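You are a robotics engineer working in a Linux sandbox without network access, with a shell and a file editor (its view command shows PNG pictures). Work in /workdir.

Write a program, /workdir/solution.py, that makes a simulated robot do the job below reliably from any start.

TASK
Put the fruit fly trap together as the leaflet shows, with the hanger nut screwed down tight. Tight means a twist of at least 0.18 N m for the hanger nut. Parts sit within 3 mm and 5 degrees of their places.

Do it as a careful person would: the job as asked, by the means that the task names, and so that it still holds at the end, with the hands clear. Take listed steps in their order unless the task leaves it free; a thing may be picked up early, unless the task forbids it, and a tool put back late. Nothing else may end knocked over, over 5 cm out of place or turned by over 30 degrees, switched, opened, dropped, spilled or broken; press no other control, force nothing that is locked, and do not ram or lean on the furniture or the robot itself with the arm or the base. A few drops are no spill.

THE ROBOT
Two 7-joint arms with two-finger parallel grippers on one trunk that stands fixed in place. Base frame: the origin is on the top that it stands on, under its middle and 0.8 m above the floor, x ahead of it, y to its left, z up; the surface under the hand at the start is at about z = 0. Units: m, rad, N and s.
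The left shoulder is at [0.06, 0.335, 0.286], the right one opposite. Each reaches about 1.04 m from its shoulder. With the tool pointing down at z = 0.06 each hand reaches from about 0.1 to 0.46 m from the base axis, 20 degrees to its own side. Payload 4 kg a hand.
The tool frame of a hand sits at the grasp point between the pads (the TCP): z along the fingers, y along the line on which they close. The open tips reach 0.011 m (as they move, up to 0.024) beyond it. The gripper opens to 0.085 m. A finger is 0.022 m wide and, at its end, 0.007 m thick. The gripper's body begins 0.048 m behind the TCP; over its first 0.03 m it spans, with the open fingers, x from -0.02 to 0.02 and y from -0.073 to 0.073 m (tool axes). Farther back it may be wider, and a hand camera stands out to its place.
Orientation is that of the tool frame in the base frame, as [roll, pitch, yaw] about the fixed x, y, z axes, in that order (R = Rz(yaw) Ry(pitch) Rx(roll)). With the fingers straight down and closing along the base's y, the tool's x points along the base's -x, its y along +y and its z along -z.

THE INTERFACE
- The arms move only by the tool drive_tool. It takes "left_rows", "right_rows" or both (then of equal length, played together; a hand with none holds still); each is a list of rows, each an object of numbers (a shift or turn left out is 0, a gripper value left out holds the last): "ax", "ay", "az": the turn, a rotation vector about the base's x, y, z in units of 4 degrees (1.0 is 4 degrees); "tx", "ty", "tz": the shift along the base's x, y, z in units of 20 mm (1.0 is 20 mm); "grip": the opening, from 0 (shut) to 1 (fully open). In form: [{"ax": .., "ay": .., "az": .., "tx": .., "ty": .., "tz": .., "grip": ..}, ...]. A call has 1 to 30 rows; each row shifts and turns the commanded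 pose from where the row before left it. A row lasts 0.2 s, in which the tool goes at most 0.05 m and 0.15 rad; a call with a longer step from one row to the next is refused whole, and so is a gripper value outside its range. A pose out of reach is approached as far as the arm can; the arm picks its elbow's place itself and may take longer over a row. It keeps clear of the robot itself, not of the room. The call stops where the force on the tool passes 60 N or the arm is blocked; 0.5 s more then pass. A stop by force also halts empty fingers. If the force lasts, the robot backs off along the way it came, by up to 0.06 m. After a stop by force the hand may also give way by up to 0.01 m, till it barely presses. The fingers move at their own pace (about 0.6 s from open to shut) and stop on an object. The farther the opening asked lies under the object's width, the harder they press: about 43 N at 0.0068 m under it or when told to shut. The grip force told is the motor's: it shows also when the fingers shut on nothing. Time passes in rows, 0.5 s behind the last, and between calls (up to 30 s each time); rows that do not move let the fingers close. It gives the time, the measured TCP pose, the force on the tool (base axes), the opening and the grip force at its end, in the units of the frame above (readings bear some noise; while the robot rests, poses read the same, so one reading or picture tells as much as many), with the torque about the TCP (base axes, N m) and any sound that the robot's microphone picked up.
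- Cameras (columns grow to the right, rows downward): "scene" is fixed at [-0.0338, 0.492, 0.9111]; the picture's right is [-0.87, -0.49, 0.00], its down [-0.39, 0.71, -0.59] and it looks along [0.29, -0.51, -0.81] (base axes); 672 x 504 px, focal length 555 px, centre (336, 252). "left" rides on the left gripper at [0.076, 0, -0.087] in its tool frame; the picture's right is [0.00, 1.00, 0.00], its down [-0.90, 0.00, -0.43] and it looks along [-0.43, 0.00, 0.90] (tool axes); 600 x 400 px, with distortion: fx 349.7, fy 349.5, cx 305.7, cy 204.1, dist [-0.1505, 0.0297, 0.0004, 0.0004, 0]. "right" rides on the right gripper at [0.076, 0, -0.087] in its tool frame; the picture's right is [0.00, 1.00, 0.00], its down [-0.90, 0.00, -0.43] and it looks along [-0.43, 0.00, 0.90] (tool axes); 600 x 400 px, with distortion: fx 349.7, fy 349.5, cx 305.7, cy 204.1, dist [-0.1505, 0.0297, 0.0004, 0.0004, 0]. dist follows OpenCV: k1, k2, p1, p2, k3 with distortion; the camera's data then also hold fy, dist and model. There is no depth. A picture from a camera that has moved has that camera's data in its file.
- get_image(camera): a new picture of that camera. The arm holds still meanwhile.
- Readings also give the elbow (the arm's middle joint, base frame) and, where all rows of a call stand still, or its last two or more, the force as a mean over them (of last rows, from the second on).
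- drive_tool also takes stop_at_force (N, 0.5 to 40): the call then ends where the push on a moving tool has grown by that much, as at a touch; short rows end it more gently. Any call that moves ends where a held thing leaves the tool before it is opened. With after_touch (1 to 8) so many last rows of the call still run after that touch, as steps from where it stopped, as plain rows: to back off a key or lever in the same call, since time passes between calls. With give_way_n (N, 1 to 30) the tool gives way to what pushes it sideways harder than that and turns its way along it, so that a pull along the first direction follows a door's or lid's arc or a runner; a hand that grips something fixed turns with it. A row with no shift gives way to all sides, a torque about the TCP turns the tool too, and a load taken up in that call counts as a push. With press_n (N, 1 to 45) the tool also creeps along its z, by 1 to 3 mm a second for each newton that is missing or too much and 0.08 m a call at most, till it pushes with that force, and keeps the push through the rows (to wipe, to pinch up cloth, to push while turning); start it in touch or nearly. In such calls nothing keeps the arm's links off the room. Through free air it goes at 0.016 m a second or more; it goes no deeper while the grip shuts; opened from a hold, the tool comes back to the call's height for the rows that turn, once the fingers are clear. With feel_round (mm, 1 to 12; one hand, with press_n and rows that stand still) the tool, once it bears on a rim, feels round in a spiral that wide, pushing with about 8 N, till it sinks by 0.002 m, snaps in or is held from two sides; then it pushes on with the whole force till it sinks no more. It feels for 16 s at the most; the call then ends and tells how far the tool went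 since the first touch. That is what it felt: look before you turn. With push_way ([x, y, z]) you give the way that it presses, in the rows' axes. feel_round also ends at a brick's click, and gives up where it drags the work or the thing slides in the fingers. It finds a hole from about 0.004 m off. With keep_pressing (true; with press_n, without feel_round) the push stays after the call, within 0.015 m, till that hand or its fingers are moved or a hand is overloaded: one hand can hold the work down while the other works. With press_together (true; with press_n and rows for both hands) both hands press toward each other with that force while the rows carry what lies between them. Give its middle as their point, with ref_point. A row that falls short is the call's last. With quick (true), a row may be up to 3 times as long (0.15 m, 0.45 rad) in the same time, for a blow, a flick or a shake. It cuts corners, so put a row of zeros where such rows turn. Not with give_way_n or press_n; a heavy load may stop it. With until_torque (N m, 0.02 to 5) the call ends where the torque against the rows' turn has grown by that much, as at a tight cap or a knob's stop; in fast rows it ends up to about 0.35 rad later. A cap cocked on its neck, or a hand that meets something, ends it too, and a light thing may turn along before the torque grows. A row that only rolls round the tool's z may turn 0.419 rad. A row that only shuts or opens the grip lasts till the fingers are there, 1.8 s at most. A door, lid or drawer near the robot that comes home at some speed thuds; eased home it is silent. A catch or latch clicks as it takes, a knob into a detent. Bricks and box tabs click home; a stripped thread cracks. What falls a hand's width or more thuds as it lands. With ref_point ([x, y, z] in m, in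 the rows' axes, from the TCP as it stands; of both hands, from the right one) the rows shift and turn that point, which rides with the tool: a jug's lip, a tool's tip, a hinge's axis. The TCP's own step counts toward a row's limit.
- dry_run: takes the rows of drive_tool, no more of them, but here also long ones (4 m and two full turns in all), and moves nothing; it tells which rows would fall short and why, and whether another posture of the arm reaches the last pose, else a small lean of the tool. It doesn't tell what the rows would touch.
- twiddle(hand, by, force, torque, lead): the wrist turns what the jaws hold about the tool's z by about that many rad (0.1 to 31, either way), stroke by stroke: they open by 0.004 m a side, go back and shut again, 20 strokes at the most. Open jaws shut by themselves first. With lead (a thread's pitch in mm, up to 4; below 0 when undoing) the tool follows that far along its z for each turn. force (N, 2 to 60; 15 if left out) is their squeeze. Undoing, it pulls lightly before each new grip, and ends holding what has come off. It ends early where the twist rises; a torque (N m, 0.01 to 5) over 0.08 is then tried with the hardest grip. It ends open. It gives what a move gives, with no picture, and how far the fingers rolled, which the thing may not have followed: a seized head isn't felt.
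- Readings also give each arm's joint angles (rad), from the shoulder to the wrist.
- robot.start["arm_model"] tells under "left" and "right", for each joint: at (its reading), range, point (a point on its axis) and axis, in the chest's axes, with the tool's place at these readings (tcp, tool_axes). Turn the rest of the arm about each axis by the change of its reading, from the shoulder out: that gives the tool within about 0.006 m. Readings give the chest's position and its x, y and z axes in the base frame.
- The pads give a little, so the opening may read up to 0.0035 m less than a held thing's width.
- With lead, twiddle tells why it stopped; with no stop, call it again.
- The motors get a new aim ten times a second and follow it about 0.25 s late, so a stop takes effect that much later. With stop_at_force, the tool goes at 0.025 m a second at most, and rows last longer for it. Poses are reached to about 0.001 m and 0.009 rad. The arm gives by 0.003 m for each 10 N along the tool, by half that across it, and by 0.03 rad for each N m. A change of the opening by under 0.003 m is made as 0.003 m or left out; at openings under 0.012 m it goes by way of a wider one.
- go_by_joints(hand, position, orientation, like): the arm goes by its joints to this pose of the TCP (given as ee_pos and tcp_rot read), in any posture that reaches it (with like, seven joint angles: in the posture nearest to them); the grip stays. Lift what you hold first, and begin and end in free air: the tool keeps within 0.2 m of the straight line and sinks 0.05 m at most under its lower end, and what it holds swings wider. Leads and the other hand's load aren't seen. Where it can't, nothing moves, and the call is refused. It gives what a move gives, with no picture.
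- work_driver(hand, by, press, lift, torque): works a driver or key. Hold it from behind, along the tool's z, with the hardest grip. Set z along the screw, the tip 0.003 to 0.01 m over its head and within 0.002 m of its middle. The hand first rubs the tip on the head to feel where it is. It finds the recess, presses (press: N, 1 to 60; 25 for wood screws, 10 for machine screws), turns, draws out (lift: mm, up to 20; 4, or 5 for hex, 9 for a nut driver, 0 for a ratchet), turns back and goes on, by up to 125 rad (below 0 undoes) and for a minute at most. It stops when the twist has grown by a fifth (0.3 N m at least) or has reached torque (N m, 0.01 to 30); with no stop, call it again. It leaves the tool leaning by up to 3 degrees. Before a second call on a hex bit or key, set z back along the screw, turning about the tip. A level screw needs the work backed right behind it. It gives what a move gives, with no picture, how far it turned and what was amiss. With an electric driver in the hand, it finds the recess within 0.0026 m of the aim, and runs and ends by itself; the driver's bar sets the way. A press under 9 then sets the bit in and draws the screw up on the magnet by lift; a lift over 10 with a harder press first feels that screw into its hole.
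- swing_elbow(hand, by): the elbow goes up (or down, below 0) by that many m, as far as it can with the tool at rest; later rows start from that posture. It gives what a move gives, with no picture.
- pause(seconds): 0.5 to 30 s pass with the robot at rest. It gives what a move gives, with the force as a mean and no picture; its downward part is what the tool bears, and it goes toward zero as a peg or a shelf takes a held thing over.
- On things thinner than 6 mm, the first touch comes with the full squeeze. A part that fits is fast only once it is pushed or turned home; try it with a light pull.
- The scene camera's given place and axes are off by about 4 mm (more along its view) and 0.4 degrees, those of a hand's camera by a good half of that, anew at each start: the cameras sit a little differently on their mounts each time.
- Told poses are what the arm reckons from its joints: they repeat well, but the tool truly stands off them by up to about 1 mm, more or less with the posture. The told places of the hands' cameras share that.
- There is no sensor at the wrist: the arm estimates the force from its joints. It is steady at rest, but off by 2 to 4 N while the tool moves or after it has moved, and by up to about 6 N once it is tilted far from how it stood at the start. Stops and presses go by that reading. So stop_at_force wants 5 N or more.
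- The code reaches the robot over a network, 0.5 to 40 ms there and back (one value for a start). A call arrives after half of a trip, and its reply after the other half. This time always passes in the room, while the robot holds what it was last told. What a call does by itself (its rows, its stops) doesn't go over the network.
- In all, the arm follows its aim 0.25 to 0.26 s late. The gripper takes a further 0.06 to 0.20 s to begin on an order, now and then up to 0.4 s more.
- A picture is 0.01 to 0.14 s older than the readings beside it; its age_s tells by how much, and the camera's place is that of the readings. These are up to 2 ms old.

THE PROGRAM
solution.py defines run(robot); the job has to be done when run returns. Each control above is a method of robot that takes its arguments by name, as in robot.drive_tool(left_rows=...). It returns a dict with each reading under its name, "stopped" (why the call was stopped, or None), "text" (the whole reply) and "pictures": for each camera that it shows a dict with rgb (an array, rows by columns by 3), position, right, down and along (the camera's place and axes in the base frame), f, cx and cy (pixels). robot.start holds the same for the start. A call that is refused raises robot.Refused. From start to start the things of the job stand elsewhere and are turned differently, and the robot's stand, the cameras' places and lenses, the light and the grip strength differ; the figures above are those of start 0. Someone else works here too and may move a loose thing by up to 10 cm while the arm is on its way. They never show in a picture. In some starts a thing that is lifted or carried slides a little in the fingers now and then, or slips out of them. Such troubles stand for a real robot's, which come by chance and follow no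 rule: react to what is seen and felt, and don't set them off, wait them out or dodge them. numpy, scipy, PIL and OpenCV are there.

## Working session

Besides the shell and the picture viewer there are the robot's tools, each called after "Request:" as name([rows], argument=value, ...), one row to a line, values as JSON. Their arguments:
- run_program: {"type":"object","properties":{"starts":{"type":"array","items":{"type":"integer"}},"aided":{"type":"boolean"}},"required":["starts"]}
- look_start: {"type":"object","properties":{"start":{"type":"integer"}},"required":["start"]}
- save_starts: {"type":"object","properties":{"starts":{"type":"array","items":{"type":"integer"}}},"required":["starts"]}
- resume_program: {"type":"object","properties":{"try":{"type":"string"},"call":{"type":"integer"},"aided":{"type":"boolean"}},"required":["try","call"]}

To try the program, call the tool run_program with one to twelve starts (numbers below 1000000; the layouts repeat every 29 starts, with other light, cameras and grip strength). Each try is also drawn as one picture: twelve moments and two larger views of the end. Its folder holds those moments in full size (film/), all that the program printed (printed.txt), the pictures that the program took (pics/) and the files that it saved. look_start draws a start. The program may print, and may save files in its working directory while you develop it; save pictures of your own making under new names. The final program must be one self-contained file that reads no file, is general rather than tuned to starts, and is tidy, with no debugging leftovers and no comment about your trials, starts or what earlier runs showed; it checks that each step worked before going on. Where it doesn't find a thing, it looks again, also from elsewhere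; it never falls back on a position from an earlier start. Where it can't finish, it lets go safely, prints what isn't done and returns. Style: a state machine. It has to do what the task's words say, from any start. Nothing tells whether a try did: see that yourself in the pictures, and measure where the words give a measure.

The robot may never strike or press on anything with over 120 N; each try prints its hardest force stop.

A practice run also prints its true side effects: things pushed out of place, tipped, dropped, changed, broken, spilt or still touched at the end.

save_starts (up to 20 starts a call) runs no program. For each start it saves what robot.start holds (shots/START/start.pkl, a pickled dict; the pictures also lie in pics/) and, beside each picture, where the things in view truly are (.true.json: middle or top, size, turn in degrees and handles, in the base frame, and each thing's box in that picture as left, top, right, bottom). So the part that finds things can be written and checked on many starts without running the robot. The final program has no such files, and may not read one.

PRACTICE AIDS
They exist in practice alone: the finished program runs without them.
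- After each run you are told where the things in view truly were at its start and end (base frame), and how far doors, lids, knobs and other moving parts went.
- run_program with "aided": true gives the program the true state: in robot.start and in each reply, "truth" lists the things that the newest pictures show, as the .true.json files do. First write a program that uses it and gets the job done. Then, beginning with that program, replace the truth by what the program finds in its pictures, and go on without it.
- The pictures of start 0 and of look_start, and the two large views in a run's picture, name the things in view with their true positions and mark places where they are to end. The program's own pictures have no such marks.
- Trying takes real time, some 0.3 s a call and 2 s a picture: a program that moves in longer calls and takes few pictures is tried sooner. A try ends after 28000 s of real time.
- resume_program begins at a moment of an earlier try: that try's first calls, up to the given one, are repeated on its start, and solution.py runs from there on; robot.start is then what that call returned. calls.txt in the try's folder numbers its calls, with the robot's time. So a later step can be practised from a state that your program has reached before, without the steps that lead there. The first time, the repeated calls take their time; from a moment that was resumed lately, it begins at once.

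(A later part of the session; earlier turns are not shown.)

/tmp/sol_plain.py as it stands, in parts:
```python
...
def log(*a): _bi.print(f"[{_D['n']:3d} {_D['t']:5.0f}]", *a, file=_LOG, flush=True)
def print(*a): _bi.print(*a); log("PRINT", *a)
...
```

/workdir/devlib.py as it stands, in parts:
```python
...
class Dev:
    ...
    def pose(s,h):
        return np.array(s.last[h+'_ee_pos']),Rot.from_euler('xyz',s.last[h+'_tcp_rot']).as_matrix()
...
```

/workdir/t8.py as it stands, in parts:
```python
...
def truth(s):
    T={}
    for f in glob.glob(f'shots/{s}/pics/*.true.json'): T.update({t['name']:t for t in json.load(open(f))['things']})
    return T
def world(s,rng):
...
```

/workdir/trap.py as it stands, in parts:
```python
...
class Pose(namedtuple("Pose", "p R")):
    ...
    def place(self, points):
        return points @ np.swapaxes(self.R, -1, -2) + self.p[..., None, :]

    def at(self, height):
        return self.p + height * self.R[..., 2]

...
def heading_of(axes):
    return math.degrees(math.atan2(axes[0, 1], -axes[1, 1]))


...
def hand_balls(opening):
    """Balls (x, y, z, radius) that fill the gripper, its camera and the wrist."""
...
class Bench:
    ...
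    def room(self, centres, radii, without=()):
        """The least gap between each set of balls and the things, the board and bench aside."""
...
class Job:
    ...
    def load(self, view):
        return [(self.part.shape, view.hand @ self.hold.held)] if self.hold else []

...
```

View /workdir/runs/031_start22/film.png

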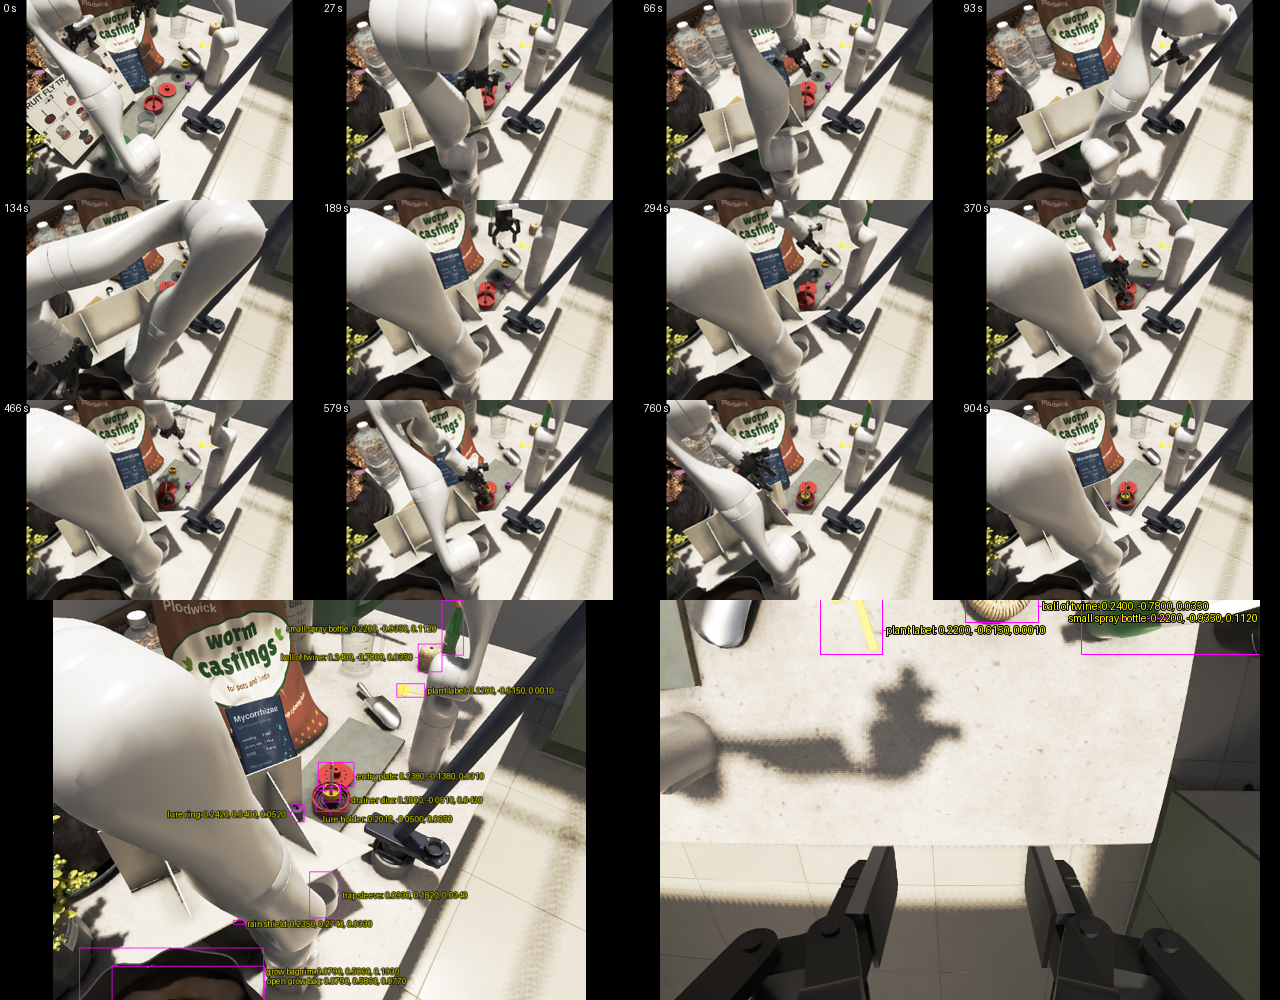

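```bash
cd /workdir && export OMP_NUM_THREADS=1 && python - <<'E'
from t8 import *
for s in range(29):
    arms,b,P=world(s,np.random.default_rng(0)); T=truth(s); L=T.get('trap leaflet')
    o='%2d board %s'%(s,b.board)
    for a in arms:
        balls=hand_balls(.085); o+=' | %s h%.0f room %.0f'%(a.pose.p.round(3),heading_of(a.pose.R),1e3*b.room(a.pose.place(balls[:,:3]),balls[:,3]))
    print(o, L and (L['centre'],L.get('size'),L.get('tilt')))
E
python - <<'E'
import json,glob
for f in sorted(glob.glob('/workdir/shots/22/pics/*.true.json')):
    for t in json.load(open(f))['things']:
        if 'leaflet' in t['name']: print(f[-22:],t)
E
```

```text
 0 board [0.285 0.005] | [0.443 0.122 0.289] h-180 room 87 | [ 0.367 -0.277  0.327] h180 room 125 ([0.483, 0.224, 0.167], [0.42, 0.193, 0.265], 0)
 1 board [0.285 0.055] | [0.444 0.118 0.264] h180 room 72 | [ 0.497 -0.221  0.307] h180 room 14 ([0.483, 0.274, 0.167], [0.42, 0.193, 0.265], 0)
 2 board [0.285 0.055] | [0.418 0.191 0.355] h-180 room 145 | [ 0.431 -0.161  0.319] h-180 room 80 ([0.483, 0.274, 0.167], [0.42, 0.193, 0.265], 0)
 3 board [0.235 0.055] | [0.364 0.094 0.35 ] h-180 room 146 | [ 0.4   -0.227  0.356] h180 room 66 ([0.433, 0.274, 0.167], [0.42, 0.193, 0.265], 0)
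 4 board [0.285 0.055] | [0.446 0.112 0.289] h180 room 85 | [ 0.426 -0.173  0.371] h180 room 93 ([0.483, 0.274, 0.167], [0.42, 0.193, 0.265], 0)
 5 board [0.285 0.105] | [0.375 0.266 0.319] h180 room 160 | [ 0.363 -0.099  0.35 ] h-180 room 146 ([0.483, 0.324, 0.167], [0.42, 0.193, 0.265], 0)
 6 board [0.235 0.005] | [0.369 0.074 0.325] h180 room 128 | [ 0.453 -0.301  0.265] h180 room 13 ([0.433, 0.224, 0.167], [0.42, 0.193, 0.265], 0)
 7 board [0.285 0.055] | [0.438 0.14  0.297] h180 room 96 | [ 0.474 -0.267  0.266] h180 room 35 ([0.483, 0.274, 0.167], [0.42, 0.193, 0.265], 0)
 8 board [0.285 0.055] | [0.368 0.076 0.366] h180 room 193 | [ 0.449 -0.306  0.333] h-180 room 81 ([0.483, 0.274, 0.167], [0.42, 0.193, 0.265], 0)
 9 board [0.285 0.055] | [0.438 0.14  0.298] h180 room 96 | [ 0.471 -0.271  0.358] h180 room 55 ([0.483, 0.274, 0.167], [0.42, 0.193, 0.265], 0)
10 board [0.285 0.105] | [0.404 0.22  0.337] h180 room 147 | [ 0.362 -0.101  0.367] h-180 room 155 ([0.483, 0.324, 0.167], [0.42, 0.193, 0.265], 0)
11 board [0.285 0.155] | [0.402 0.222 0.359] h-180 room 161 | [ 0.446 -0.112  0.332] h-180 room 64 ([0.483, 0.374, 0.167], [0.42, 0.193, 0.265], 0)
12 board [0.285 0.055] | [0.492 0.231 0.316] h180 room 62 | [ 0.43  -0.161  0.363] h180 room 87 ([0.483, 0.274, 0.167], [0.42, 0.193, 0.265], 0)
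13 board [0.285 0.005] | [0.442 0.124 0.269] h-180 room 76 | [ 0.431 -0.332  0.322] h180 room 90 ([0.483, 0.224, 0.167], [0.42, 0.193, 0.265], 0)
14 board [0.285 0.055] | [0.443 0.123 0.302] h-180 room 94 | [ 0.428 -0.168  0.287] h180 room 61 ([0.483, 0.274, 0.167], [0.42, 0.193, 0.265], 0)
15 board [0.285 0.005] | [0.456 0.058 0.373] h-180 room 125 | [ 0.443 -0.443  0.282] h180 room 83 ([0.483, 0.224, 0.167], [0.42, 0.193, 0.265], 0)
16 board [0.285 0.055] | [0.43  0.163 0.342] h-180 room 129 | [ 0.505 -0.202  0.278] h180 room 5 ([0.483, 0.274, 0.167], [0.42, 0.193, 0.265], 0)
17 board [0.285 0.055] | [0.49  0.235 0.324] h180 room 69 | [ 0.495 -0.225  0.268] h-180 room 16 ([0.483, 0.274, 0.167], [0.42, 0.193, 0.265], 0)
18 board [0.235 0.055] | [0.444 0.118 0.308] h180 room 56 | [ 0.504 -0.203  0.277] h-180 room -45 ([0.433, 0.274, 0.167], [0.42, 0.193, 0.265], 0)
19 board [0.235 0.055] | [0.445 0.117 0.285] h-180 room 43 | [ 0.411 -0.207  0.366] h180 room 58 ([0.433, 0.274, 0.167], [0.42, 0.193, 0.265], 0)
20 board [0.285 0.055] | [0.358 0.115 0.366] h-180 room 193 | [ 0.424 -0.177  0.296] h180 room 70 ([0.483, 0.274, 0.167], [0.42, 0.193, 0.265], 0)
21 board [0.285 0.005] | [0.458 0.042 0.374] h180 room 124 | [ 0.362 -0.284  0.342] h180 room 140 ([0.483, 0.224, 0.167], [0.42, 0.193, 0.265], 0)
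22 board [0.235 0.005] | [0.537 0.082 0.288] h180 room -32 | [ 0.474 -0.265  0.282] h-180 room -14 ([0.433, 0.224, 0.167], [0.42, 0.193, 0.265], 0)
23 board [0.285 0.055] | [0.433 0.154 0.342] h180 room 125 | [ 0.484 -0.245  0.293] h180 room 30 ([0.483, 0.274, 0.167], [0.42, 0.193, 0.265], 0)
24 board [0.285 0.055] | [0.428 0.167 0.345] h-180 room 132 | [ 0.426 -0.172  0.323] h-180 room 84 ([0.483, 0.274, 0.167], [0.42, 0.193, 0.265], 0)
25 board [0.235 0.005] | [0.431 0.159 0.314] h-180 room 70 | [ 0.45  -0.306  0.328] h180 room 18 ([0.433, 0.224, 0.167], [0.42, 0.193, 0.265], 0)
26 board [0.285 0.055] | [0.455 0.065 0.374] h180 room 126 | [ 0.465 -0.281  0.32 ] h180 room 57 ([0.483, 0.274, 0.167], [0.42, 0.193, 0.265], 0)
27 board [0.285 0.055] | [0.442 0.128 0.314] h180 room 103 | [ 0.417 -0.196  0.361] h-180 room 99 ([0.483, 0.274, 0.167], [0.42, 0.193, 0.265], 0)
28 board [0.285 0.005] | [0.454 0.07  0.368] h180 room 123 | [ 0.415 -0.351  0.31 ] h180 room 91 ([0.483, 0.224, 0.167], [0.42, 0.193, 0.265], 0)
ics/000_left.true.json {'name': 'trap leaflet', 'centre': [0.433, 0.224, 0.167], 'size': [0.42, 0.193, 0.265], 'yaw': -91.0, 'tilt': 0, 'foot_top_z': [0.034, 0.299], 'box': [21, -6, 630, 172]}
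ics/000_left.true.json {'name': 'trap leaflet stand', 'centre': [0.428, 0.225, 0.017], 'size': [0.22, 0.17, 0.034], 'yaw': -90.0, 'tilt': 0, 'foot_top_z': [0.0, 0.034]}
cs/000_right.true.json {'name': 'trap leaflet', 'centre': [0.433, 0.224, 0.167], 'size': [0.42, 0.193, 0.265], 'yaw': -91.0, 'tilt': 0, 'foot_top_z': [0.034, 0.299], 'box': [557, -8, 630, 183]}
cs/000_right.true.json {'name': 'trap leaflet stand', 'centre': [0.428, 0.225, 0.017], 'size': [0.22, 0.17, 0.034], 'yaw': -90.0, 'tilt': 0, 'foot_top_z': [0.0, 0.034]}
cs/000_scene.true.json {'name': 'trap leaflet', 'centre': [0.433, 0.224, 0.167], 'size': [0.42, 0.193, 0.265], 'yaw': -91.0, 'tilt': 0, 'foot_top_z': [0.034, 0.299], 'box': [0, 111, 277, 416]}
cs/000_scene.true.json {'name': 'trap leaflet stand', 'centre': [0.428, 0.225, 0.017], 'size': [0.22, 0.17, 0.034], 'yaw': -90.0, 'tilt': 0, 'foot_top_z': [0.0, 0.034], 'box': [162, 335, 193, 372]}
```

```bash
cd /workdir && python - <<'E'
import cv2,numpy as np,glob
fs=['shots/22/pics/000_scene.png','shots/22/pics/000_left.png']
fs=[sorted(glob.glob('shots/22/pics/*scene.png'))[0],sorted(glob.glob('shots/22/pics/*left.png'))[0]]
a,b=map(cv2.imread,fs); b=cv2.copyMakeBorder(b,0,a.shape[0]-b.shape[0],0,0,0); cv2.imwrite('v/a.png',np.hstack([a,b]))
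E
```

```text
(no output)
```

View /workdir/v/a.png

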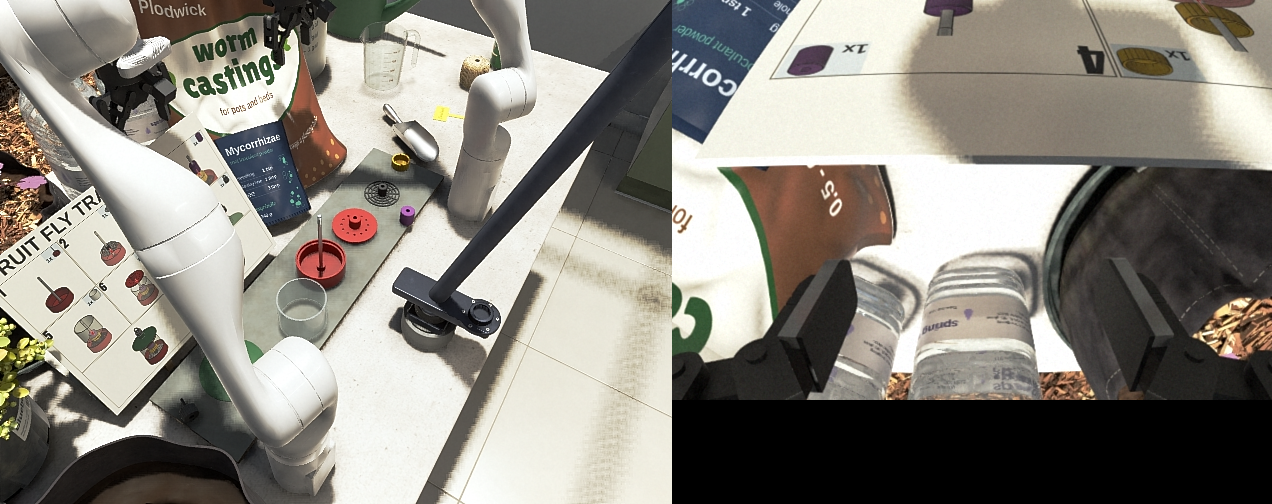

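```bash
cd /workdir && export OMP_NUM_THREADS=1
cat > t41.py <<'E'
"""drops and landings"""
import glob,re,pickle,sys,numpy as np
TN={'sleeve':'trap sleeve'}
for r in sorted(glob.glob('runs/'+sys.argv[1])):
    L=open(r+'/log.txt').read().split('\n'); V=[(f,pickle.load(open(f,'rb'))) for f in sorted(glob.glob(r+'/v*.pkl'))]; board=V[-1][1]['board']; print(r[5:],board.round(3))
    for i,l in enumerate(L):
        m=re.match(r'\[ *(\d+) +(\d+)\] DROP (.*) (\w+) \[(.*)\]',l)
        if not m: continue
        call,name=int(m.group(1)),m.group(3); at=np.array(eval(m.group(5)))/1e3
        land=next(((f[-7:-4],t) for f,d in V if d['call']>call for t in d['truth'] or [] if t['name']==TN.get(name,name)),None)
        ok=next((int(re.match(r'\[ *\d+ +(\d+)',x).group(1))-int(m.group(2)) for x in L[i:] if f'{name}: in place' in x),None)
        if land: c=np.array(land[1]['centre']); print('   %-8s from rel %s z%.2f -> rel %s z%.3f t%s moved %.0f v%s %s'%(name.split()[-1],(at[:2]-board).round(2),at[2],(c[:2]-board).round(3),c[2],land[1]['tilt'],1e3*np.linalg.norm((c-at)[:2]),land[0],ok or 'FAILED'))
E
python t41.py '031_*'
```

```text
031_start13 [0.29  0.007]
   disc     from rel [-0.   -0.21] z0.27 -> rel [-0.003 -0.22 ] z0.032 t8 moved 9 v017 91
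   holder   from rel [-0.09 -0.22] z0.27 -> rel [-0.087 -0.224] z0.025 t0 moved 7 v029 84
   ring     from rel [0.13 0.08] z0.26 -> rel [0.078 0.132] z0.030 t90 moved 70 v042 147
   sleeve   from rel [0.1  0.08] z0.26 -> rel [0.03  0.154] z0.060 t90 moved 106 v064 246
   plate    from rel [-0.03 -0.15] z0.15 -> rel [-0.002 -0.149] z0.031 t0 moved 33 v093 78
   shield   from rel [-0.04  0.2 ] z0.33 -> rel [-0.131  0.215] z0.028 t10 moved 92 v105 82
   nut      from rel [-0.02 -0.16] z0.15 -> rel [-0.063 -0.145] z0.034 t0 moved 43 v123 340
031_start16 [0.286 0.054]
   disc     from rel [-0.01 -0.21] z0.26 -> rel [-0.011 -0.219] z0.027 t0 moved 8 v017 89
   holder   from rel [-0.05 -0.23] z0.26 -> rel [-0.061 -0.234] z0.025 t0 moved 6 v029 76
   ring     from rel [0.15 0.05] z0.26 -> rel [0.081 0.094] z0.030 t90 moved 81 v042 139
   sleeve   from rel [ 0.11 -0.08] z0.27 -> rel [ 0.067 -0.065] z0.049 t0 moved 44 v061 84
   plate    from rel [-0.1  -0.14] z0.26 -> rel [-0.095 -0.132] z0.031 t0 moved 10 v075 65
   shield   from rel [-0.06  0.19] z0.33 -> rel [-0.157  0.184] z0.018 t0 moved 100 v087 80
   nut      from rel [-0.09  0.15] z0.26 -> rel [-0.042  0.147] z0.029 t90 moved 48 v102 393
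031_start18 [0.234 0.056]
   disc     from rel [-0.   -0.21] z0.26 -> rel [ 0.   -0.22] z0.032 t7 moved 9 v017 104
   holder   from rel [-0.11 -0.3 ] z0.26 -> rel [-0.113 -0.325] z0.020 t90 moved 22 v034 187
   ring     from rel [0.13 0.08] z0.26 -> rel [-0.022  0.069] z0.030 t90 moved 155 v056 FAILED
031_start20 [0.283 0.055]
   disc     from rel [-0.07 -0.22] z0.26 -> rel [-0.075 -0.223] z0.027 t0 moved 8 v017 76
   holder   from rel [ 0.05 -0.3 ] z0.27 -> rel [ 0.046 -0.306] z0.025 t0 moved 3 v029 101
   ring     from rel [-0.05  0.15] z0.27 -> rel [-0.081  0.128] z0.030 t90 moved 38 v042 FAILED
031_start21 [0.287 0.007]
   disc     from rel [-0.   -0.21] z0.27 -> rel [-0.    -0.219] z0.032 t8 moved 8 v017 92
   holder   from rel [ 0.02 -0.38] z0.27 -> rel [ 0.023 -0.369] z0.025 t0 moved 7 v029 76
   ring     from rel [-0.05 -0.26] z0.27 -> rel [-0.169 -0.271] z0.015 t90 moved 117 v046 141
   sleeve   from rel [0.05 0.11] z0.27 -> rel [0.026 0.126] z0.049 t0 moved 26 v063 71
   plate    from rel [ 0.04 -0.05] z0.30 -> rel [ 0.072 -0.107] z0.032 t176 moved 63 v075 FAILED
031_start22 [0.235 0.003]
   disc     from rel [ 0.03 -0.28] z0.26 -> rel [ 0.023 -0.272] z0.027 t0 moved 6 v021 120
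   holder   from rel [ 0.05 -0.26] z0.27 -> rel [ 0.048 -0.268] z0.025 t0 moved 6 v038 123
   ring     from rel [-0.04  0.1 ] z0.26 -> rel [-0.031  0.053] z0.052 t18 moved 51 v051 FAILED
031_start23 [0.284 0.056]
   disc     from rel [-0.01 -0.21] z0.26 -> rel [-0.009 -0.219] z0.027 t0 moved 7 v017 90
   holder   from rel [ 0.05 -0.38] z0.27 -> rel [ 0.051 -0.389] z0.021 t40 moved 7 v029 FAILED
031_start24 [0.288 0.056]
   disc     from rel [-0.01 -0.21] z0.26 -> rel [-0.01 -0.22] z0.027 t0 moved 11 v017 89
   holder   from rel [ 0.03 -0.38] z0.27 -> rel [ 0.028 -0.371] z0.025 t0 moved 7 v029 95
   ring     from rel [-0.05 -0.13] z0.27 -> rel [ 0.139 -0.056] z0.242 t180 moved 207 v048 76
   sleeve   from rel [-0.01  0.1 ] z0.27 -> rel [-0.029  0.121] z0.049 t0 moved 28 v056 69
   plate    from rel [ 0.04 -0.06] z0.31 -> rel [ 0.101 -0.181] z0.029 t20 moved 133 v068 FAILED
031_start25 [0.237 0.005]
   disc     from rel [-0.01 -0.29] z0.26 -> rel [-0.017 -0.298] z0.027 t0 moved 6 v017 94
   holder   from rel [ 0.04 -0.39] z0.27 -> rel [ 0.045 -0.387] z0.022 t46 moved 2 v029 FAILED
031_start26 [0.285 0.057]
   disc     from rel [-0.01 -0.21] z0.26 -> rel [-0.011 -0.22 ] z0.027 t0 moved 9 v017 77
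   holder   from rel [ 0.04 -0.3 ] z0.27 -> rel [ 0.044 -0.311] z0.025 t0 moved 8 v029 74
   ring     from rel [-0.07 -0.2 ] z0.26 -> rel [-0.08 -0.16] z0.030 t90 moved 45 v041 79
   sleeve   from rel [-0.07  0.07] z0.27 -> rel [-0.064  0.099] z0.049 t0 moved 26 v053 FAILED
031_start28 [0.287 0.006]
   disc     from rel [-0.07 -0.22] z0.26 -> rel [-0.076 -0.226] z0.027 t0 moved 8 v017 91
   holder   from rel [ 0.04 -0.39] z0.27 -> rel [ 0.045 -0.38 ] z0.025 t0 moved 6 v029 132
   ring     from rel [-0.05 -0.15] z0.26 -> rel [-0.085 -0.148] z0.030 t91 moved 33 v046 103
   sleeve   from rel [-0.02  0.09] z0.27 -> rel [-0.041  0.113] z0.049 t0 moved 29 v058 79
   plate    from rel [ 0.04 -0.05] z0.30 -> rel [ 0.057 -0.072] z0.044 t22 moved 28 v070 69
   shield   from rel [ 0.15 -0.05] z0.26 -> rel [ 0.1   -0.004] z0.043 t137 moved 66 v083 FAILED
031_start5 [0.285 0.105]
   disc     from rel [ 0.02 -0.27] z0.26 -> rel [ 0.016 -0.261] z0.027 t0 moved 7 v017 80
   holder   from rel [ 0.03 -0.3 ] z0.27 -> rel [ 0.038 -0.309] z0.025 t0 moved 8 v029 105
   ring     from rel [-0.   -0.08] z0.27 -> rel [ 0.011 -0.064] z0.033 t8 moved 24 v041 93
   sleeve   from rel [0.05 0.1 ] z0.27 -> rel [0.027 0.123] z0.049 t0 moved 26 v053 71
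   plate    from rel [ 0.03 -0.09] z0.31 -> rel [ 0.014 -0.124] z0.035 t148 moved 39 v065 FAILED
```

```bash
cd /workdir && export OMP_NUM_THREADS=1 && awk '/DROP sleeve/{f=1} f' runs/031_start26/log.txt | grep -v "go_by" | sed -n 1,52p | cut -c1-210
```

```text
[244   488] DROP sleeve align [214.3, 130.7, 266.3]
[245   491]    drive r   [214.3, 130.7, 266.3] h150 F [0.8, -0.5, -0.8] Tz 0.06 op 0.0 the held thing left the tool (dev)
[245   491] PRINT sleeve, align: the right arm was stopped: the held thing left the tool (dev)
[245   491] STATE recover sleeve right 22 cost 0.1 cpu 66 real 760 board 
[247   493]    drive r  grip [214.3, 130.7, 266.3] h150 F [0.7, -0.6, -0.9] Tz 0.06 op 0.022 
[247   493] STATE locate sleeve right 22 cost 0.1 cpu 66 real 762 board 
[250   496]   search [53] sleeve sup 0.53 [220.7, 156.4, 49.1] t0 ERR [-0.3, 0.4, 0.1] tilt 0/0
[250   496] STATE approach sleeve right  cost 0.2 cpu 69 real 768 board [285.2, 56.7]
[253   505]    drive r {'stop_at_force': 12}  [265.6, 180.8, 187.8] h150 F [0.4, -0.6, -1.8] Tz 0.13 op 0.022 
[254   506]    drive r  grip [265.6, 180.8, 188.0] h150 F [0.3, -0.7, -1.9] Tz 0.12 op 0.0853 
[258   508]   search [54, 55] rain shield sup 0.74 [294.6, 319.1, 33.1] t0 ERR [-0.4, 1.1, 0.1] tilt 0/0
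[258   508]   search [54, 55] hanger nut sup 0.53 [383.3, 153.8, 13.8] t90 ERR [64.3, -35.2, -15.2] tilt 90/90
[258   508]   search [54, 55] sleeve sup 0.56 [220.9, 156.7, 49.3] t0 ERR [-0.1, 0.7, 0.3] tilt 0/0
[258   508] STATE grasp sleeve right 22 cost 0.3 cpu 80 real 801 board 
[259   520]    drive r  grip [215.3, 181.0, 208.2] h150 F [0.3, -1.1, 0.2] Tz -0.17 op 0.0223 
[261   524]    drive r {'stop_at_force': 6}  [265.5, 180.9, 139.5] h150 F [-0.7, -2.2, -0.6] Tz -0.03 op 0.0223 
[262   527]    drive r {'stop_at_force': 6}  [247.8, 191.0, 88.9] h150 F [-0.9, -1.8, 0.3] Tz -0.04 op 0.0223 
[263   527]   fit grasp [56] sleeve sup 0.58 [220.4, 157.1, 15.9] d [-0.5, 0.4, 0.6] t0.3 ERR [-0.5, 0.9, 0.9] tilt 0/0 
[264   528]    drive r  grip [247.9, 191.1, 89.1] h150 F [-0.7, -1.4, 0.6] Tz -0.02 op 0.0053 
[265   530] STATE align sleeve right 22 cost 0.3 cpu 80 real 823 board 
[271   537]   fit measure_held [58] sleeve sup 0.30 [166.9, -80.3, 189.9] d [-1.0, -0.7, -2.4] t0.4 ERR [1.8, -4.1, -1.1] tilt 0/8 
[271   537]   fit measure_held [58] sleeve sup 0.35 [168.1, -78.9, 192.4] d [0.3, -1.0, 0.1] t0.7 ERR [2.8, -2.6, 1.4] tilt 1/8 
[271   537]   fit measure_held [58] sleeve sup 0.36 [165.0, -79.3, 186.7] d [-0.1, -0.6, -0.4] t0.3 ERR [0.0, -3.5, -4.3] tilt 0/8 
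[271   537]   fit measure_held [58] sleeve sup 0.33 [163.5, -82.3, 182.4] d [0.1, 0.0, 0.1] t0.3 ERR [-1.6, -6.2, -8.6] tilt 0/8 
[271   537]   fit find_trap [57, 58] base sup 0.56 [285.1, 56.6, 15.8] d [-0.3, -0.2, 0.8] t0.0 ERR [0.1, 1.6, 0.3] tilt 0/0 
[271   537]   fit find_trap [57, 58] base sup 0.56 [285.1, 56.6, 15.8] d [-0.3, -0.2, 0.8] t0.0 ERR [0.1, 1.6, 0.3] tilt 0/0 
[271   537] STATE thread sleeve right 22 cost 0.1 cpu 81 real 837 board 
[274   542]    drive r {'stop_at_force': 12}  [320.6, 82.1, 262.2] h135 F [0.2, -0.6, -1.2] Tz 0.08 op 0.0043 
[275   542]   fit measure_held [59] sleeve sup 0.37 [285.1, 56.6, 190.2] d [-0.3, -0.0, 0.3] t0.3 ERR [2.3, -2.6, 1.2] tilt 0/8 
[275   542]   fit measure_held [59] sleeve sup 0.33 [288.2, 50.5, 189.2] d [0.1, -0.1, -0.9] t0.9 ERR [4.8, -8.3, 0.2] tilt 1/8 
[275   542]   fit measure_held [59] sleeve sup 0.41 [283.4, 54.8, 185.3] d [-0.3, 0.0, 0.4] t0.1 ERR [0.4, -4.2, -3.7] tilt 0/8 
[275   542]   fit measure_held [59] sleeve sup 0.30 [288.3, 50.3, 180.1] d [0.0, 0.1, -0.1] t0.5 ERR [5.4, -8.9, -8.9] tilt 0/8 
[277   547]    drive r {'stop_at_force': 6}  [322.3, 84.1, 229.0] h135 F [0.0, -0.2, -1.3] Tz 0.05 op 0.0043 
[279   553]    drive r {'stop_at_force': 6}  [321.9, 83.9, 131.1] h135 F [-1.8, 0.3, -0.9] Tz 0.03 op 0.0043 
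[280   555]    drive r {'stop_at_force': 6}  [322.8, 84.0, 126.0] h135 F [0.2, -0.8, -1.5] Tz 0.13 op 0.0043 stopped in row 6 (right hand): the force on the tool changed by as much as was asked; the commanded p
[281   556]    drive r {'stop_at_force': 6}  [323.0, 84.0, 126.0] h135 F [0.3, -0.7, -1.9] Tz 0.1 op 0.0043 stopped in row 3 (right hand): the force on the tool changed by as much as was asked; the commanded po
[284   559]    drive r {'stop_at_force': 6}  [323.8, 83.6, 129.5] h135 F [-1.3, -0.9, -2.6] Tz -0.01 op 0.0043 
[285   560]    drive r {'stop_at_force': 6}  [323.9, 83.7, 126.1] h135 F [0.0, -0.9, -0.1] Tz 0.11 op 0.0043 stopped in row 4 (right hand): the force on the tool changed by as much as was asked; the commanded p
[286   561]    drive r {'stop_at_force': 6}  [324.0, 83.5, 126.0] h135 F [-1.1, -0.7, 0.0] Tz 0.12 op 0.0043 stopped in row 3 (right hand): the force on the tool changed by as much as was asked; the commanded p
[289   564]    drive r {'stop_at_force': 6}  [323.5, 85.7, 130.0] h135 F [-0.9, -0.2, -2.1] Tz 0.02 op 0.0043 
[290   565]    drive r {'stop_at_force': 6}  [323.7, 86.0, 127.4] h135 F [-1.6, 0.3, -1.2] Tz 0.11 op 0.0043 stopped in row 4 (right hand): the force on the tool changed by as much as was asked; the commanded p
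[291   567]    drive r {'stop_at_force': 6}  [323.8, 85.8, 127.3] h135 F [-1.6, -1.2, -0.5] Tz 0.04 op 0.0043 stopped in row 3 (right hand): the force on the tool changed by as much as was asked; the commanded 
[294   569]    drive r {'stop_at_force': 6}  [321.0, 86.3, 129.6] h135 F [0.2, -0.2, -0.5] Tz -0.01 op 0.0043 
[295   571]    drive r {'stop_at_force': 6}  [321.6, 86.5, 126.2] h135 F [-0.6, -1.1, -0.5] Tz 0.1 op 0.0043 stopped in row 6 (right hand): the force on the tool changed by as much as was asked; the commanded p
[296   572]    drive r {'stop_at_force': 6}  [321.3, 86.0, 125.9] h135 F [-0.4, -1.4, -0.8] Tz 0.04 op 0.0043 stopped in row 4 (right hand): the force on the tool changed by as much as was asked; the commanded 
[299   575]    drive r {'stop_at_force': 6}  [320.6, 83.9, 129.5] h135 F [-0.5, -0.2, -2.2] Tz 0.1 op 0.0043 
[300   577]    drive r {'stop_at_force': 6}  [320.4, 83.6, 124.8] h135 F [-0.4, -1.3, -0.9] Tz 0.07 op 0.0043 stopped in row 5 (right hand): the force on the tool changed by as much as was asked; the commanded 
[301   578]    drive r {'stop_at_force': 6}  [320.6, 83.4, 124.8] h135 F [-1.2, -1.4, -0.6] Tz 0.01 op 0.0043 stopped in row 3 (right hand): the force on the tool changed by as much as was asked; the commanded 
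[302   579]    drive r  grip [320.6, 83.5, 124.7] h135 F [-1.1, -0.7, -1.1] Tz 0.0 op 0.022 
[302   579] STATE inspect sleeve right 22 cost 0.1 cpu 81 real 934 board 
[307   584]   fit find_trap [60, 61] base sup 0.40 [285.3, 57.1, 15.7] d [0.2, 0.4, 0.7] t0.0 ERR [0.3, 1.1, 0.2] tilt 0/0 
[307   584]   fit find_trap [60, 61] base sup 0.40 [285.3, 57.1, 15.7] d [0.2, 0.4, 0.7] t0.0 ERR [0.3, 1.1, 0.2] tilt 0/0 
```

```bash
cd /workdir && export OMP_NUM_THREADS=1 && awk '/DROP entry/{f=1} f' runs/031_start5/log.txt | grep -v "go_by\|on_the_rod\|search.*\(shield\|nut\)\|force': 12" | sed -n 1,60p | cut -c1-190
```

```text
[309   673] DROP entry plate align [318.0, 14.8, 310.4]
[310   675] PRINT entry plate, align: the left arm was stopped: the held thing left the tool (dev)
[310   675] STATE recover entry plate left 37 cost 0.8 cpu 83 real 983 board 
[312   677]    drive l  grip [318.0, 14.8, 310.4] h-52 F [0.6, 1.1, 2.1] Tz -0.04 op 0.0449 
[312   677] STATE locate entry plate left 37 cost 0.8 cpu 83 real 986 board 
[315   680]   search [65] entry plate sup 0.63 [294.7, -12.3, 48.1] t30 ERR [-4.3, 6.7, 13.1] tilt 30/148
[315   680] STATE approach entry plate left  cost 0.1 cpu 84 real 990 board [285.0, 105.1]
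[322   702]    drive r  grip [296.2, -14.4, 172.1] h131 F [-1.8, -0.6, -0.1] Tz 0.18 op 0.0851 
[326   705]   search [66, 67] entry plate sup 0.77 [298.6, -17.1, 36.1] t149 ERR [-0.4, 1.9, 1.1] tilt 149/148
[331   719]    drive r  grip [328.6, -80.4, 140.0] h118 F [-4.2, 2.0, 0.5] Tz -0.39 op 0.0851 
[335   721]   search [68, 69] entry plate sup 0.60 [299.3, -17.3, 32.2] t149 ERR [0.3, 1.7, -2.8] tilt 149/148
[343   738]   search [70, 71] entry plate sup 0.76 [298.9, -17.3, 35.5] t149 ERR [-0.1, 1.7, 0.5] tilt 149/148
[348   754]    drive r  grip [326.4, -79.9, 142.2] h118 F [-5.5, 2.5, -0.5] Tz -0.45 op 0.0851 
[352   756]   search [72, 73] entry plate sup 0.62 [299.5, -17.5, 32.6] t149 ERR [0.5, 1.5, -2.4] tilt 149/148
[352   756] PRINT entry plate, approach: it does not keep its place
[352   756] STATE recover entry plate right -90 cost 11.7 cpu 91 real 1070 board 
[354   761] STATE locate entry plate right -90 cost 11.7 cpu 91 real 1074 board 
[357   764]   search [74] entry plate sup 0.59 [293.4, -10.9, 45.0] t28 ERR [-5.6, 8.1, 10.0] tilt 28/148
[357   764] STATE approach entry plate right  cost 0.2 cpu 92 real 1078 board [285.0, 105.1]
[361   774]    drive r  grip [296.5, -14.3, 169.5] h133 F [-4.3, -1.0, -0.5] Tz -0.1 op 0.0851 
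[365   777]   search [75, 76] entry plate sup 0.77 [298.6, -17.3, 35.4] t149 ERR [-0.4, 1.7, 0.4] tilt 149/148
[370   791]    drive r  grip [328.1, -78.6, 142.6] h119 F [-3.5, 0.5, 0.9] Tz -0.19 op 0.0851 
[374   793]   search [77, 78] entry plate sup 0.61 [299.5, -17.7, 32.9] t149 ERR [0.5, 1.3, -2.1] tilt 149/148
[374   793] STATE grasp entry plate right -90 cost 15.2 cpu 96 real 1110 board 
[375   797]    drive r  grip [327.5, -128.9, 162.5] h119 F [-4.3, 3.4, -0.4] Tz -0.44 op 0.0405 
[377   802]    drive r {'stop_at_force': 6}  [329.8, -78.6, 66.1] h120 F [-2.8, 0.4, 1.9] Tz -0.17 op 0.0405 
[378   804]    drive r {'stop_at_force': 6}  [308.9, -35.6, 39.6] h120 F [-3.5, 0.8, -0.7] Tz -0.28 op 0.0405 
[379   804]   fit grasp [79] entry plate sup 0.51 [293.5, -11.0, 47.7] d [-0.4, 0.7, 1.0] t149.4 ERR [0.1, 1.1, -1.1] tilt 149/148 
[380   806]    drive r  grip [309.0, -35.7, 39.6] h120 F [-3.3, 0.6, -0.8] Tz -0.3 op 0.0253 
[381   808] STATE set_down entry plate right -90 cost 15.2 cpu 96 real 1127 board 
[382   808]   fit measure_held [80] entry plate sup 0.31 [315.2, -54.4, 147.9] d [0.1, 0.7, 1.7] t151.5 ERR [1.6, 0.1, -1.2] tilt 151/148 
[382   808]   fit measure_held [80] entry plate sup 0.43 [313.9, -53.6, 147.4] d [-0.1, -0.1, -0.1] t149.6 ERR [0.5, 0.6, -1.4] tilt 150/148 
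[382   808]   fit measure_held [80] entry plate sup 0.40 [313.5, -51.6, 147.2] d [-0.5, -1.9, 2.1] t147.6 ERR [0.4, 2.2, -1.3] tilt 148/148 
[382   808]   fit measure_held [80] entry plate sup 0.33 [307.6, -50.3, 136.3] d [-0.2, 2.8, -2.9] t151.7 ERR [-6.1, 4.3, -12.8] tilt 152/148 
[384   815] PRINT entry plate, set_down: the right arm was stopped: stopped (right hand): the held thing left the tool; the commanded pose is now the measured one
[384   815] STATE recover entry plate right -90 cost 5.4 cpu 98 real 1141 board 
[386   816]    drive r  grip [218.3, -91.4, 247.7] h137 F [-2.4, -0.7, -3.4] Tz -0.24 op 0.04 
[387   818] STATE locate entry plate right -90 cost 5.4 cpu 98 real 1144 board 
[390   820]   search [81] entry plate sup 0.35 [139.3, 67.5, 21.9] t153 ERR [-0.7, 2.5, 1.9] tilt 153/148
[393   823]   search [81, 82] entry plate sup 0.57 [138.2, 67.6, 13.4] t149 ERR [-1.8, 2.6, -6.6] tilt 149/148
[393   823] STATE approach entry plate right  cost 0.0 cpu 99 real 1150 board [285.0, 105.1]
[399   839]   search [83, 84] entry plate sup 0.61 [139.8, 66.4, 17.2] t147 ERR [-0.2, 1.4, -2.8] tilt 147/148
[404   864]    drive r  grip [191.7, 25.4, 124.7] h144 F [-4.1, -0.9, -1.0] Tz -0.4 op 0.0847 
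[408   866]   search [85, 86] entry plate sup 0.54 [139.3, 66.3, 19.1] t146 ERR [-0.7, 1.3, -0.9] tilt 146/148
[408   866] STATE grasp entry plate right -90 cost 11.4 cpu 103 real 1190 board 
[409   869]    drive r  grip [227.4, -10.1, 145.2] h144 F [-4.7, -1.2, -2.5] Tz -0.5 op 0.0405 
[411   874]    drive r {'stop_at_force': 6}  [189.6, 24.1, 57.0] h143 F [-3.7, -1.7, 0.3] Tz -0.36 op 0.0405 
[412   877]    drive r {'stop_at_force': 6}  [154.9, 53.8, 27.3] h143 F [-3.2, -1.0, -1.2] Tz -0.49 op 0.0405 
[413   877]   fit grasp [87] entry plate sup 0.05 [131.9, 69.9, 32.4] d [0.2, -0.9, -0.0] t146.3 ERR [26.5, -17.7, 1.1] tilt 146/167 
[413   877] PRINT entry plate, grasp: it is not between the fingers
[413   877] STATE recover entry plate right -90 cost 11.4 cpu 103 real 1201 board 
[415   879]    drive r  grip [155.1, 53.8, 27.4] h143 F [-3.0, -1.1, -1.1] Tz -0.49 op 0.0405 
[417   883] STATE approach entry plate right -90 cost 11.4 cpu 103 real 1207 board [285.0, 105.1]
[421   892]    drive r  grip [189.6, 24.7, 128.0] h143 F [-4.5, 0.4, 1.7] Tz -0.19 op 0.0851 
[425   894]   search [88, 89] entry plate sup 0.76 [117.3, 81.4, 16.3] t180 ERR [4.3, -1.6, -1.7] tilt 180/167
[432   917]   search [90, 91] entry plate sup 0.79 [117.7, 81.6, 16.2] t180 ERR [4.7, -1.4, -1.8] tilt 180/167
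[432   917] PRINT entry plate, approach: neither hand has room to take it
[432   917] STATE recover entry plate right  cost 0.7 cpu 107 real 1243 board 
[433   918] STATE locate entry plate right  cost 0.7 cpu 107 real 1244 board 
[465   986] PRINT entry plate, locate: the entry plate is not to be seen
```

```bash
cd /workdir; wc -l src/*.py; cat build.sh; cat dev.py
```

```text
   91 src/a_geometry.py
  180 src/b_shapes.py
  159 src/c_vision.py
  195 src/d_find.py
  193 src/e_arm.py
  111 src/f_bench.py
  168 src/g_plan.py
  428 src/h_job.py
 1525 total
cat src/*.py > trap.py
cat trap.py dev.py $1 > solution.py


# ================================================================ DEV ONLY
import pickle as _pk, time as _tm, builtins as _bi, traceback as _tb, sys as _sys
_LOG = open("log.txt", "w")
_TN = {"base": "trap base", "sleeve": "trap sleeve"}
_D = dict(n=0, pic=0, t=0.0, truth={}, job=None, last=None, limit=1500, real=3600, t0=_tm.time())
def log(*a): _bi.print(f"[{_D['n']:3d} {_D['t']:5.0f}]", *a, file=_LOG, flush=True)
def print(*a): _bi.print(*a); log("PRINT", *a)
def mm(v): return np.round(np.asarray(v, float) * 1e3, 1).tolist()
class _Limit(BaseException): pass
class _Proxy:
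    def __init__(s, r): s._r = r; s.start = r.start; s.Refused = r.Refused
    def __getattr__(s, name):
        def call(**k):
            try: r = getattr(s._r, name)(**k)
            except s._r.Refused as e: _D['n'] += 1; log("REFUSED", name, str(e)[:150]); raise
            if r.get('t', 0) > _D['limit'] or _tm.time() - _D['t0'] > _D['real']: raise _Limit('dev time limit')
            _D['n'] += 1; _D['t'] = r.get('t', _D['t']); _D['last'] = r
            for t in r.get('truth') or []: _D['truth'][t['name']] = dict(t, at=_D['t'])
            h = k.get('hand') or k.get('camera') or ('left' if 'left_rows' in k else 'right')
            o = {a: b for a, b in k.items() if a in ('stop_at_force', 'press_n', 'until_torque')}
            rows = k.get(h + '_rows') or [{}]
            if name != 'get_image' and (r['stopped'] or o or 'grip' in rows[0] or 'sound' in r['text'] or name == 'go_by_joints'):
                R = Rotation.from_euler('xyz', r[h + '_tcp_rot']).as_matrix()
                snd = [l for l in r['text'].split('\n') if 'sound' in l]
                log('  ', name[:5], h[0], o or '', 'grip' * ('grip' in rows[0]), mm(r[h + '_ee_pos']), 'h%.0f' % heading_of(R), 'F', r[h + '_contact_force'], 'Tz', r[h + '_torque'][2], 'op', r[h + '_opening'], (r['stopped'] or '')[:110], *snd)
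            return r
        return call
_look = Arm.look
def _dlook(self):
    v = _look(self); j = _D['job']; _D['pic'] += 1; v.id = _D['pic']
    import zlib
    pic = dict(v.picture); pic['rgb'] = cv2.imencode('.png', pic['rgb'])[1].tobytes()
    _pk.dump(dict(picture=pic, camera=tuple(v.camera), hand=tuple(v.hand), opening=v.opening, arm=self.name, state=_D.get('state'), part=j.todo[0].name, call=_D['n'],
                  held=j.hold and tuple(j.hold.held), board=j.bench.board, things={k: tuple(p) for k, (s, p) in j.bench.things.items()}, done=[p.name for p in ORDER if p not in j.todo],
                  truth=_D['last'].get('truth')), open('v%03d.pkl' % v.id, 'wb'))
    return v
Arm.look = _dlook
def _err(name, pose, shape):
    t = _D['truth'].get(_TN.get(name, name))
    if not t or pose is None or t['at'] < _D['t'] - 60: return ''
    return 'ERR %s tilt %.0f/%s' % (mm(pose.at(shape.height / 2) - t['centre']), pose.tilt(), t.get('tilt'))
_search = search
def search(views, part, *a):
    r = _search(views, part, *a)
    if r.pose is not None and r.support > 0.2: log('  search', [v.id for v in views], part.name, 'sup %.2f' % r.support, mm(r.pose.at(part.shape.height / 2)), 't%.0f' % r.pose.tilt(), _err(part.name, r.pose, part.shape))
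    return r
_fit = fit
def fit(views, shape, pose, *a, **k):
    r = _fit(views, shape, pose, *a, **k); who = _sys._getframe(1); name = who.f_code.co_name
    if name == '<genexpr>': name = who.f_back.f_code.co_name
    if name == '<listcomp>': name = who.f_back.f_code.co_name
    if name not in ('measure', 'examine') and not (name == 'on_the_rod' and r.support < 0.4):
        p = next((p for p in (BASE,) + ORDER if p.shape is shape), BASE)
        log('  fit', name, [v.id for v in views], p.name, 'sup %.2f' % r.support, mm(r.pose.p), 'd', mm(r.pose.p - pose.p), 't%.1f' % r.pose.tilt(), _err(p.name, r.pose, p.shape), '' if r.mount is None else 'mount %s %s' % (mm(r.mount.p), mm(Rotation.from_matrix(r.mount.R).as_rotvec())))
    return r
def _wrap(name):
    f = getattr(Job, name)
    def g(self):
        _D['state'] = name; c = self.choice
        log('STATE', name, self.todo[0].name if self.todo else '', c.arm.name, c.grip.lean if c.grip else '', 'cost %.1f' % c.cost, 'cpu %.0f real %.0f' % (_tm.process_time(), _tm.time() - _D['t0']), 'board', mm(self.bench.board) if name == 'approach' else '')
        try: return f(self)
        except (Trouble, self.robot.Refused): raise
        except Exception: log('BUG', _tb.format_exc()); raise
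    setattr(Job, name, g)
for _s in State:
    if _s is not State.DONE: _wrap(_s.name.lower())
def run(robot):
    job = _D['job'] = Job(_Proxy(robot))
    log('clock', _tm.strftime('%H:%M:%S'))
    for t in robot.start.get('truth') or []: _D['truth'][t['name']] = dict(t, at=0.0)
    try:
        _setup(job)
        job.run()
    except _Limit: log('LIMIT'); _bi.print('DEV LIMIT')
    except Exception: log(_tb.format_exc()); raise
def _setup(job): pass
```

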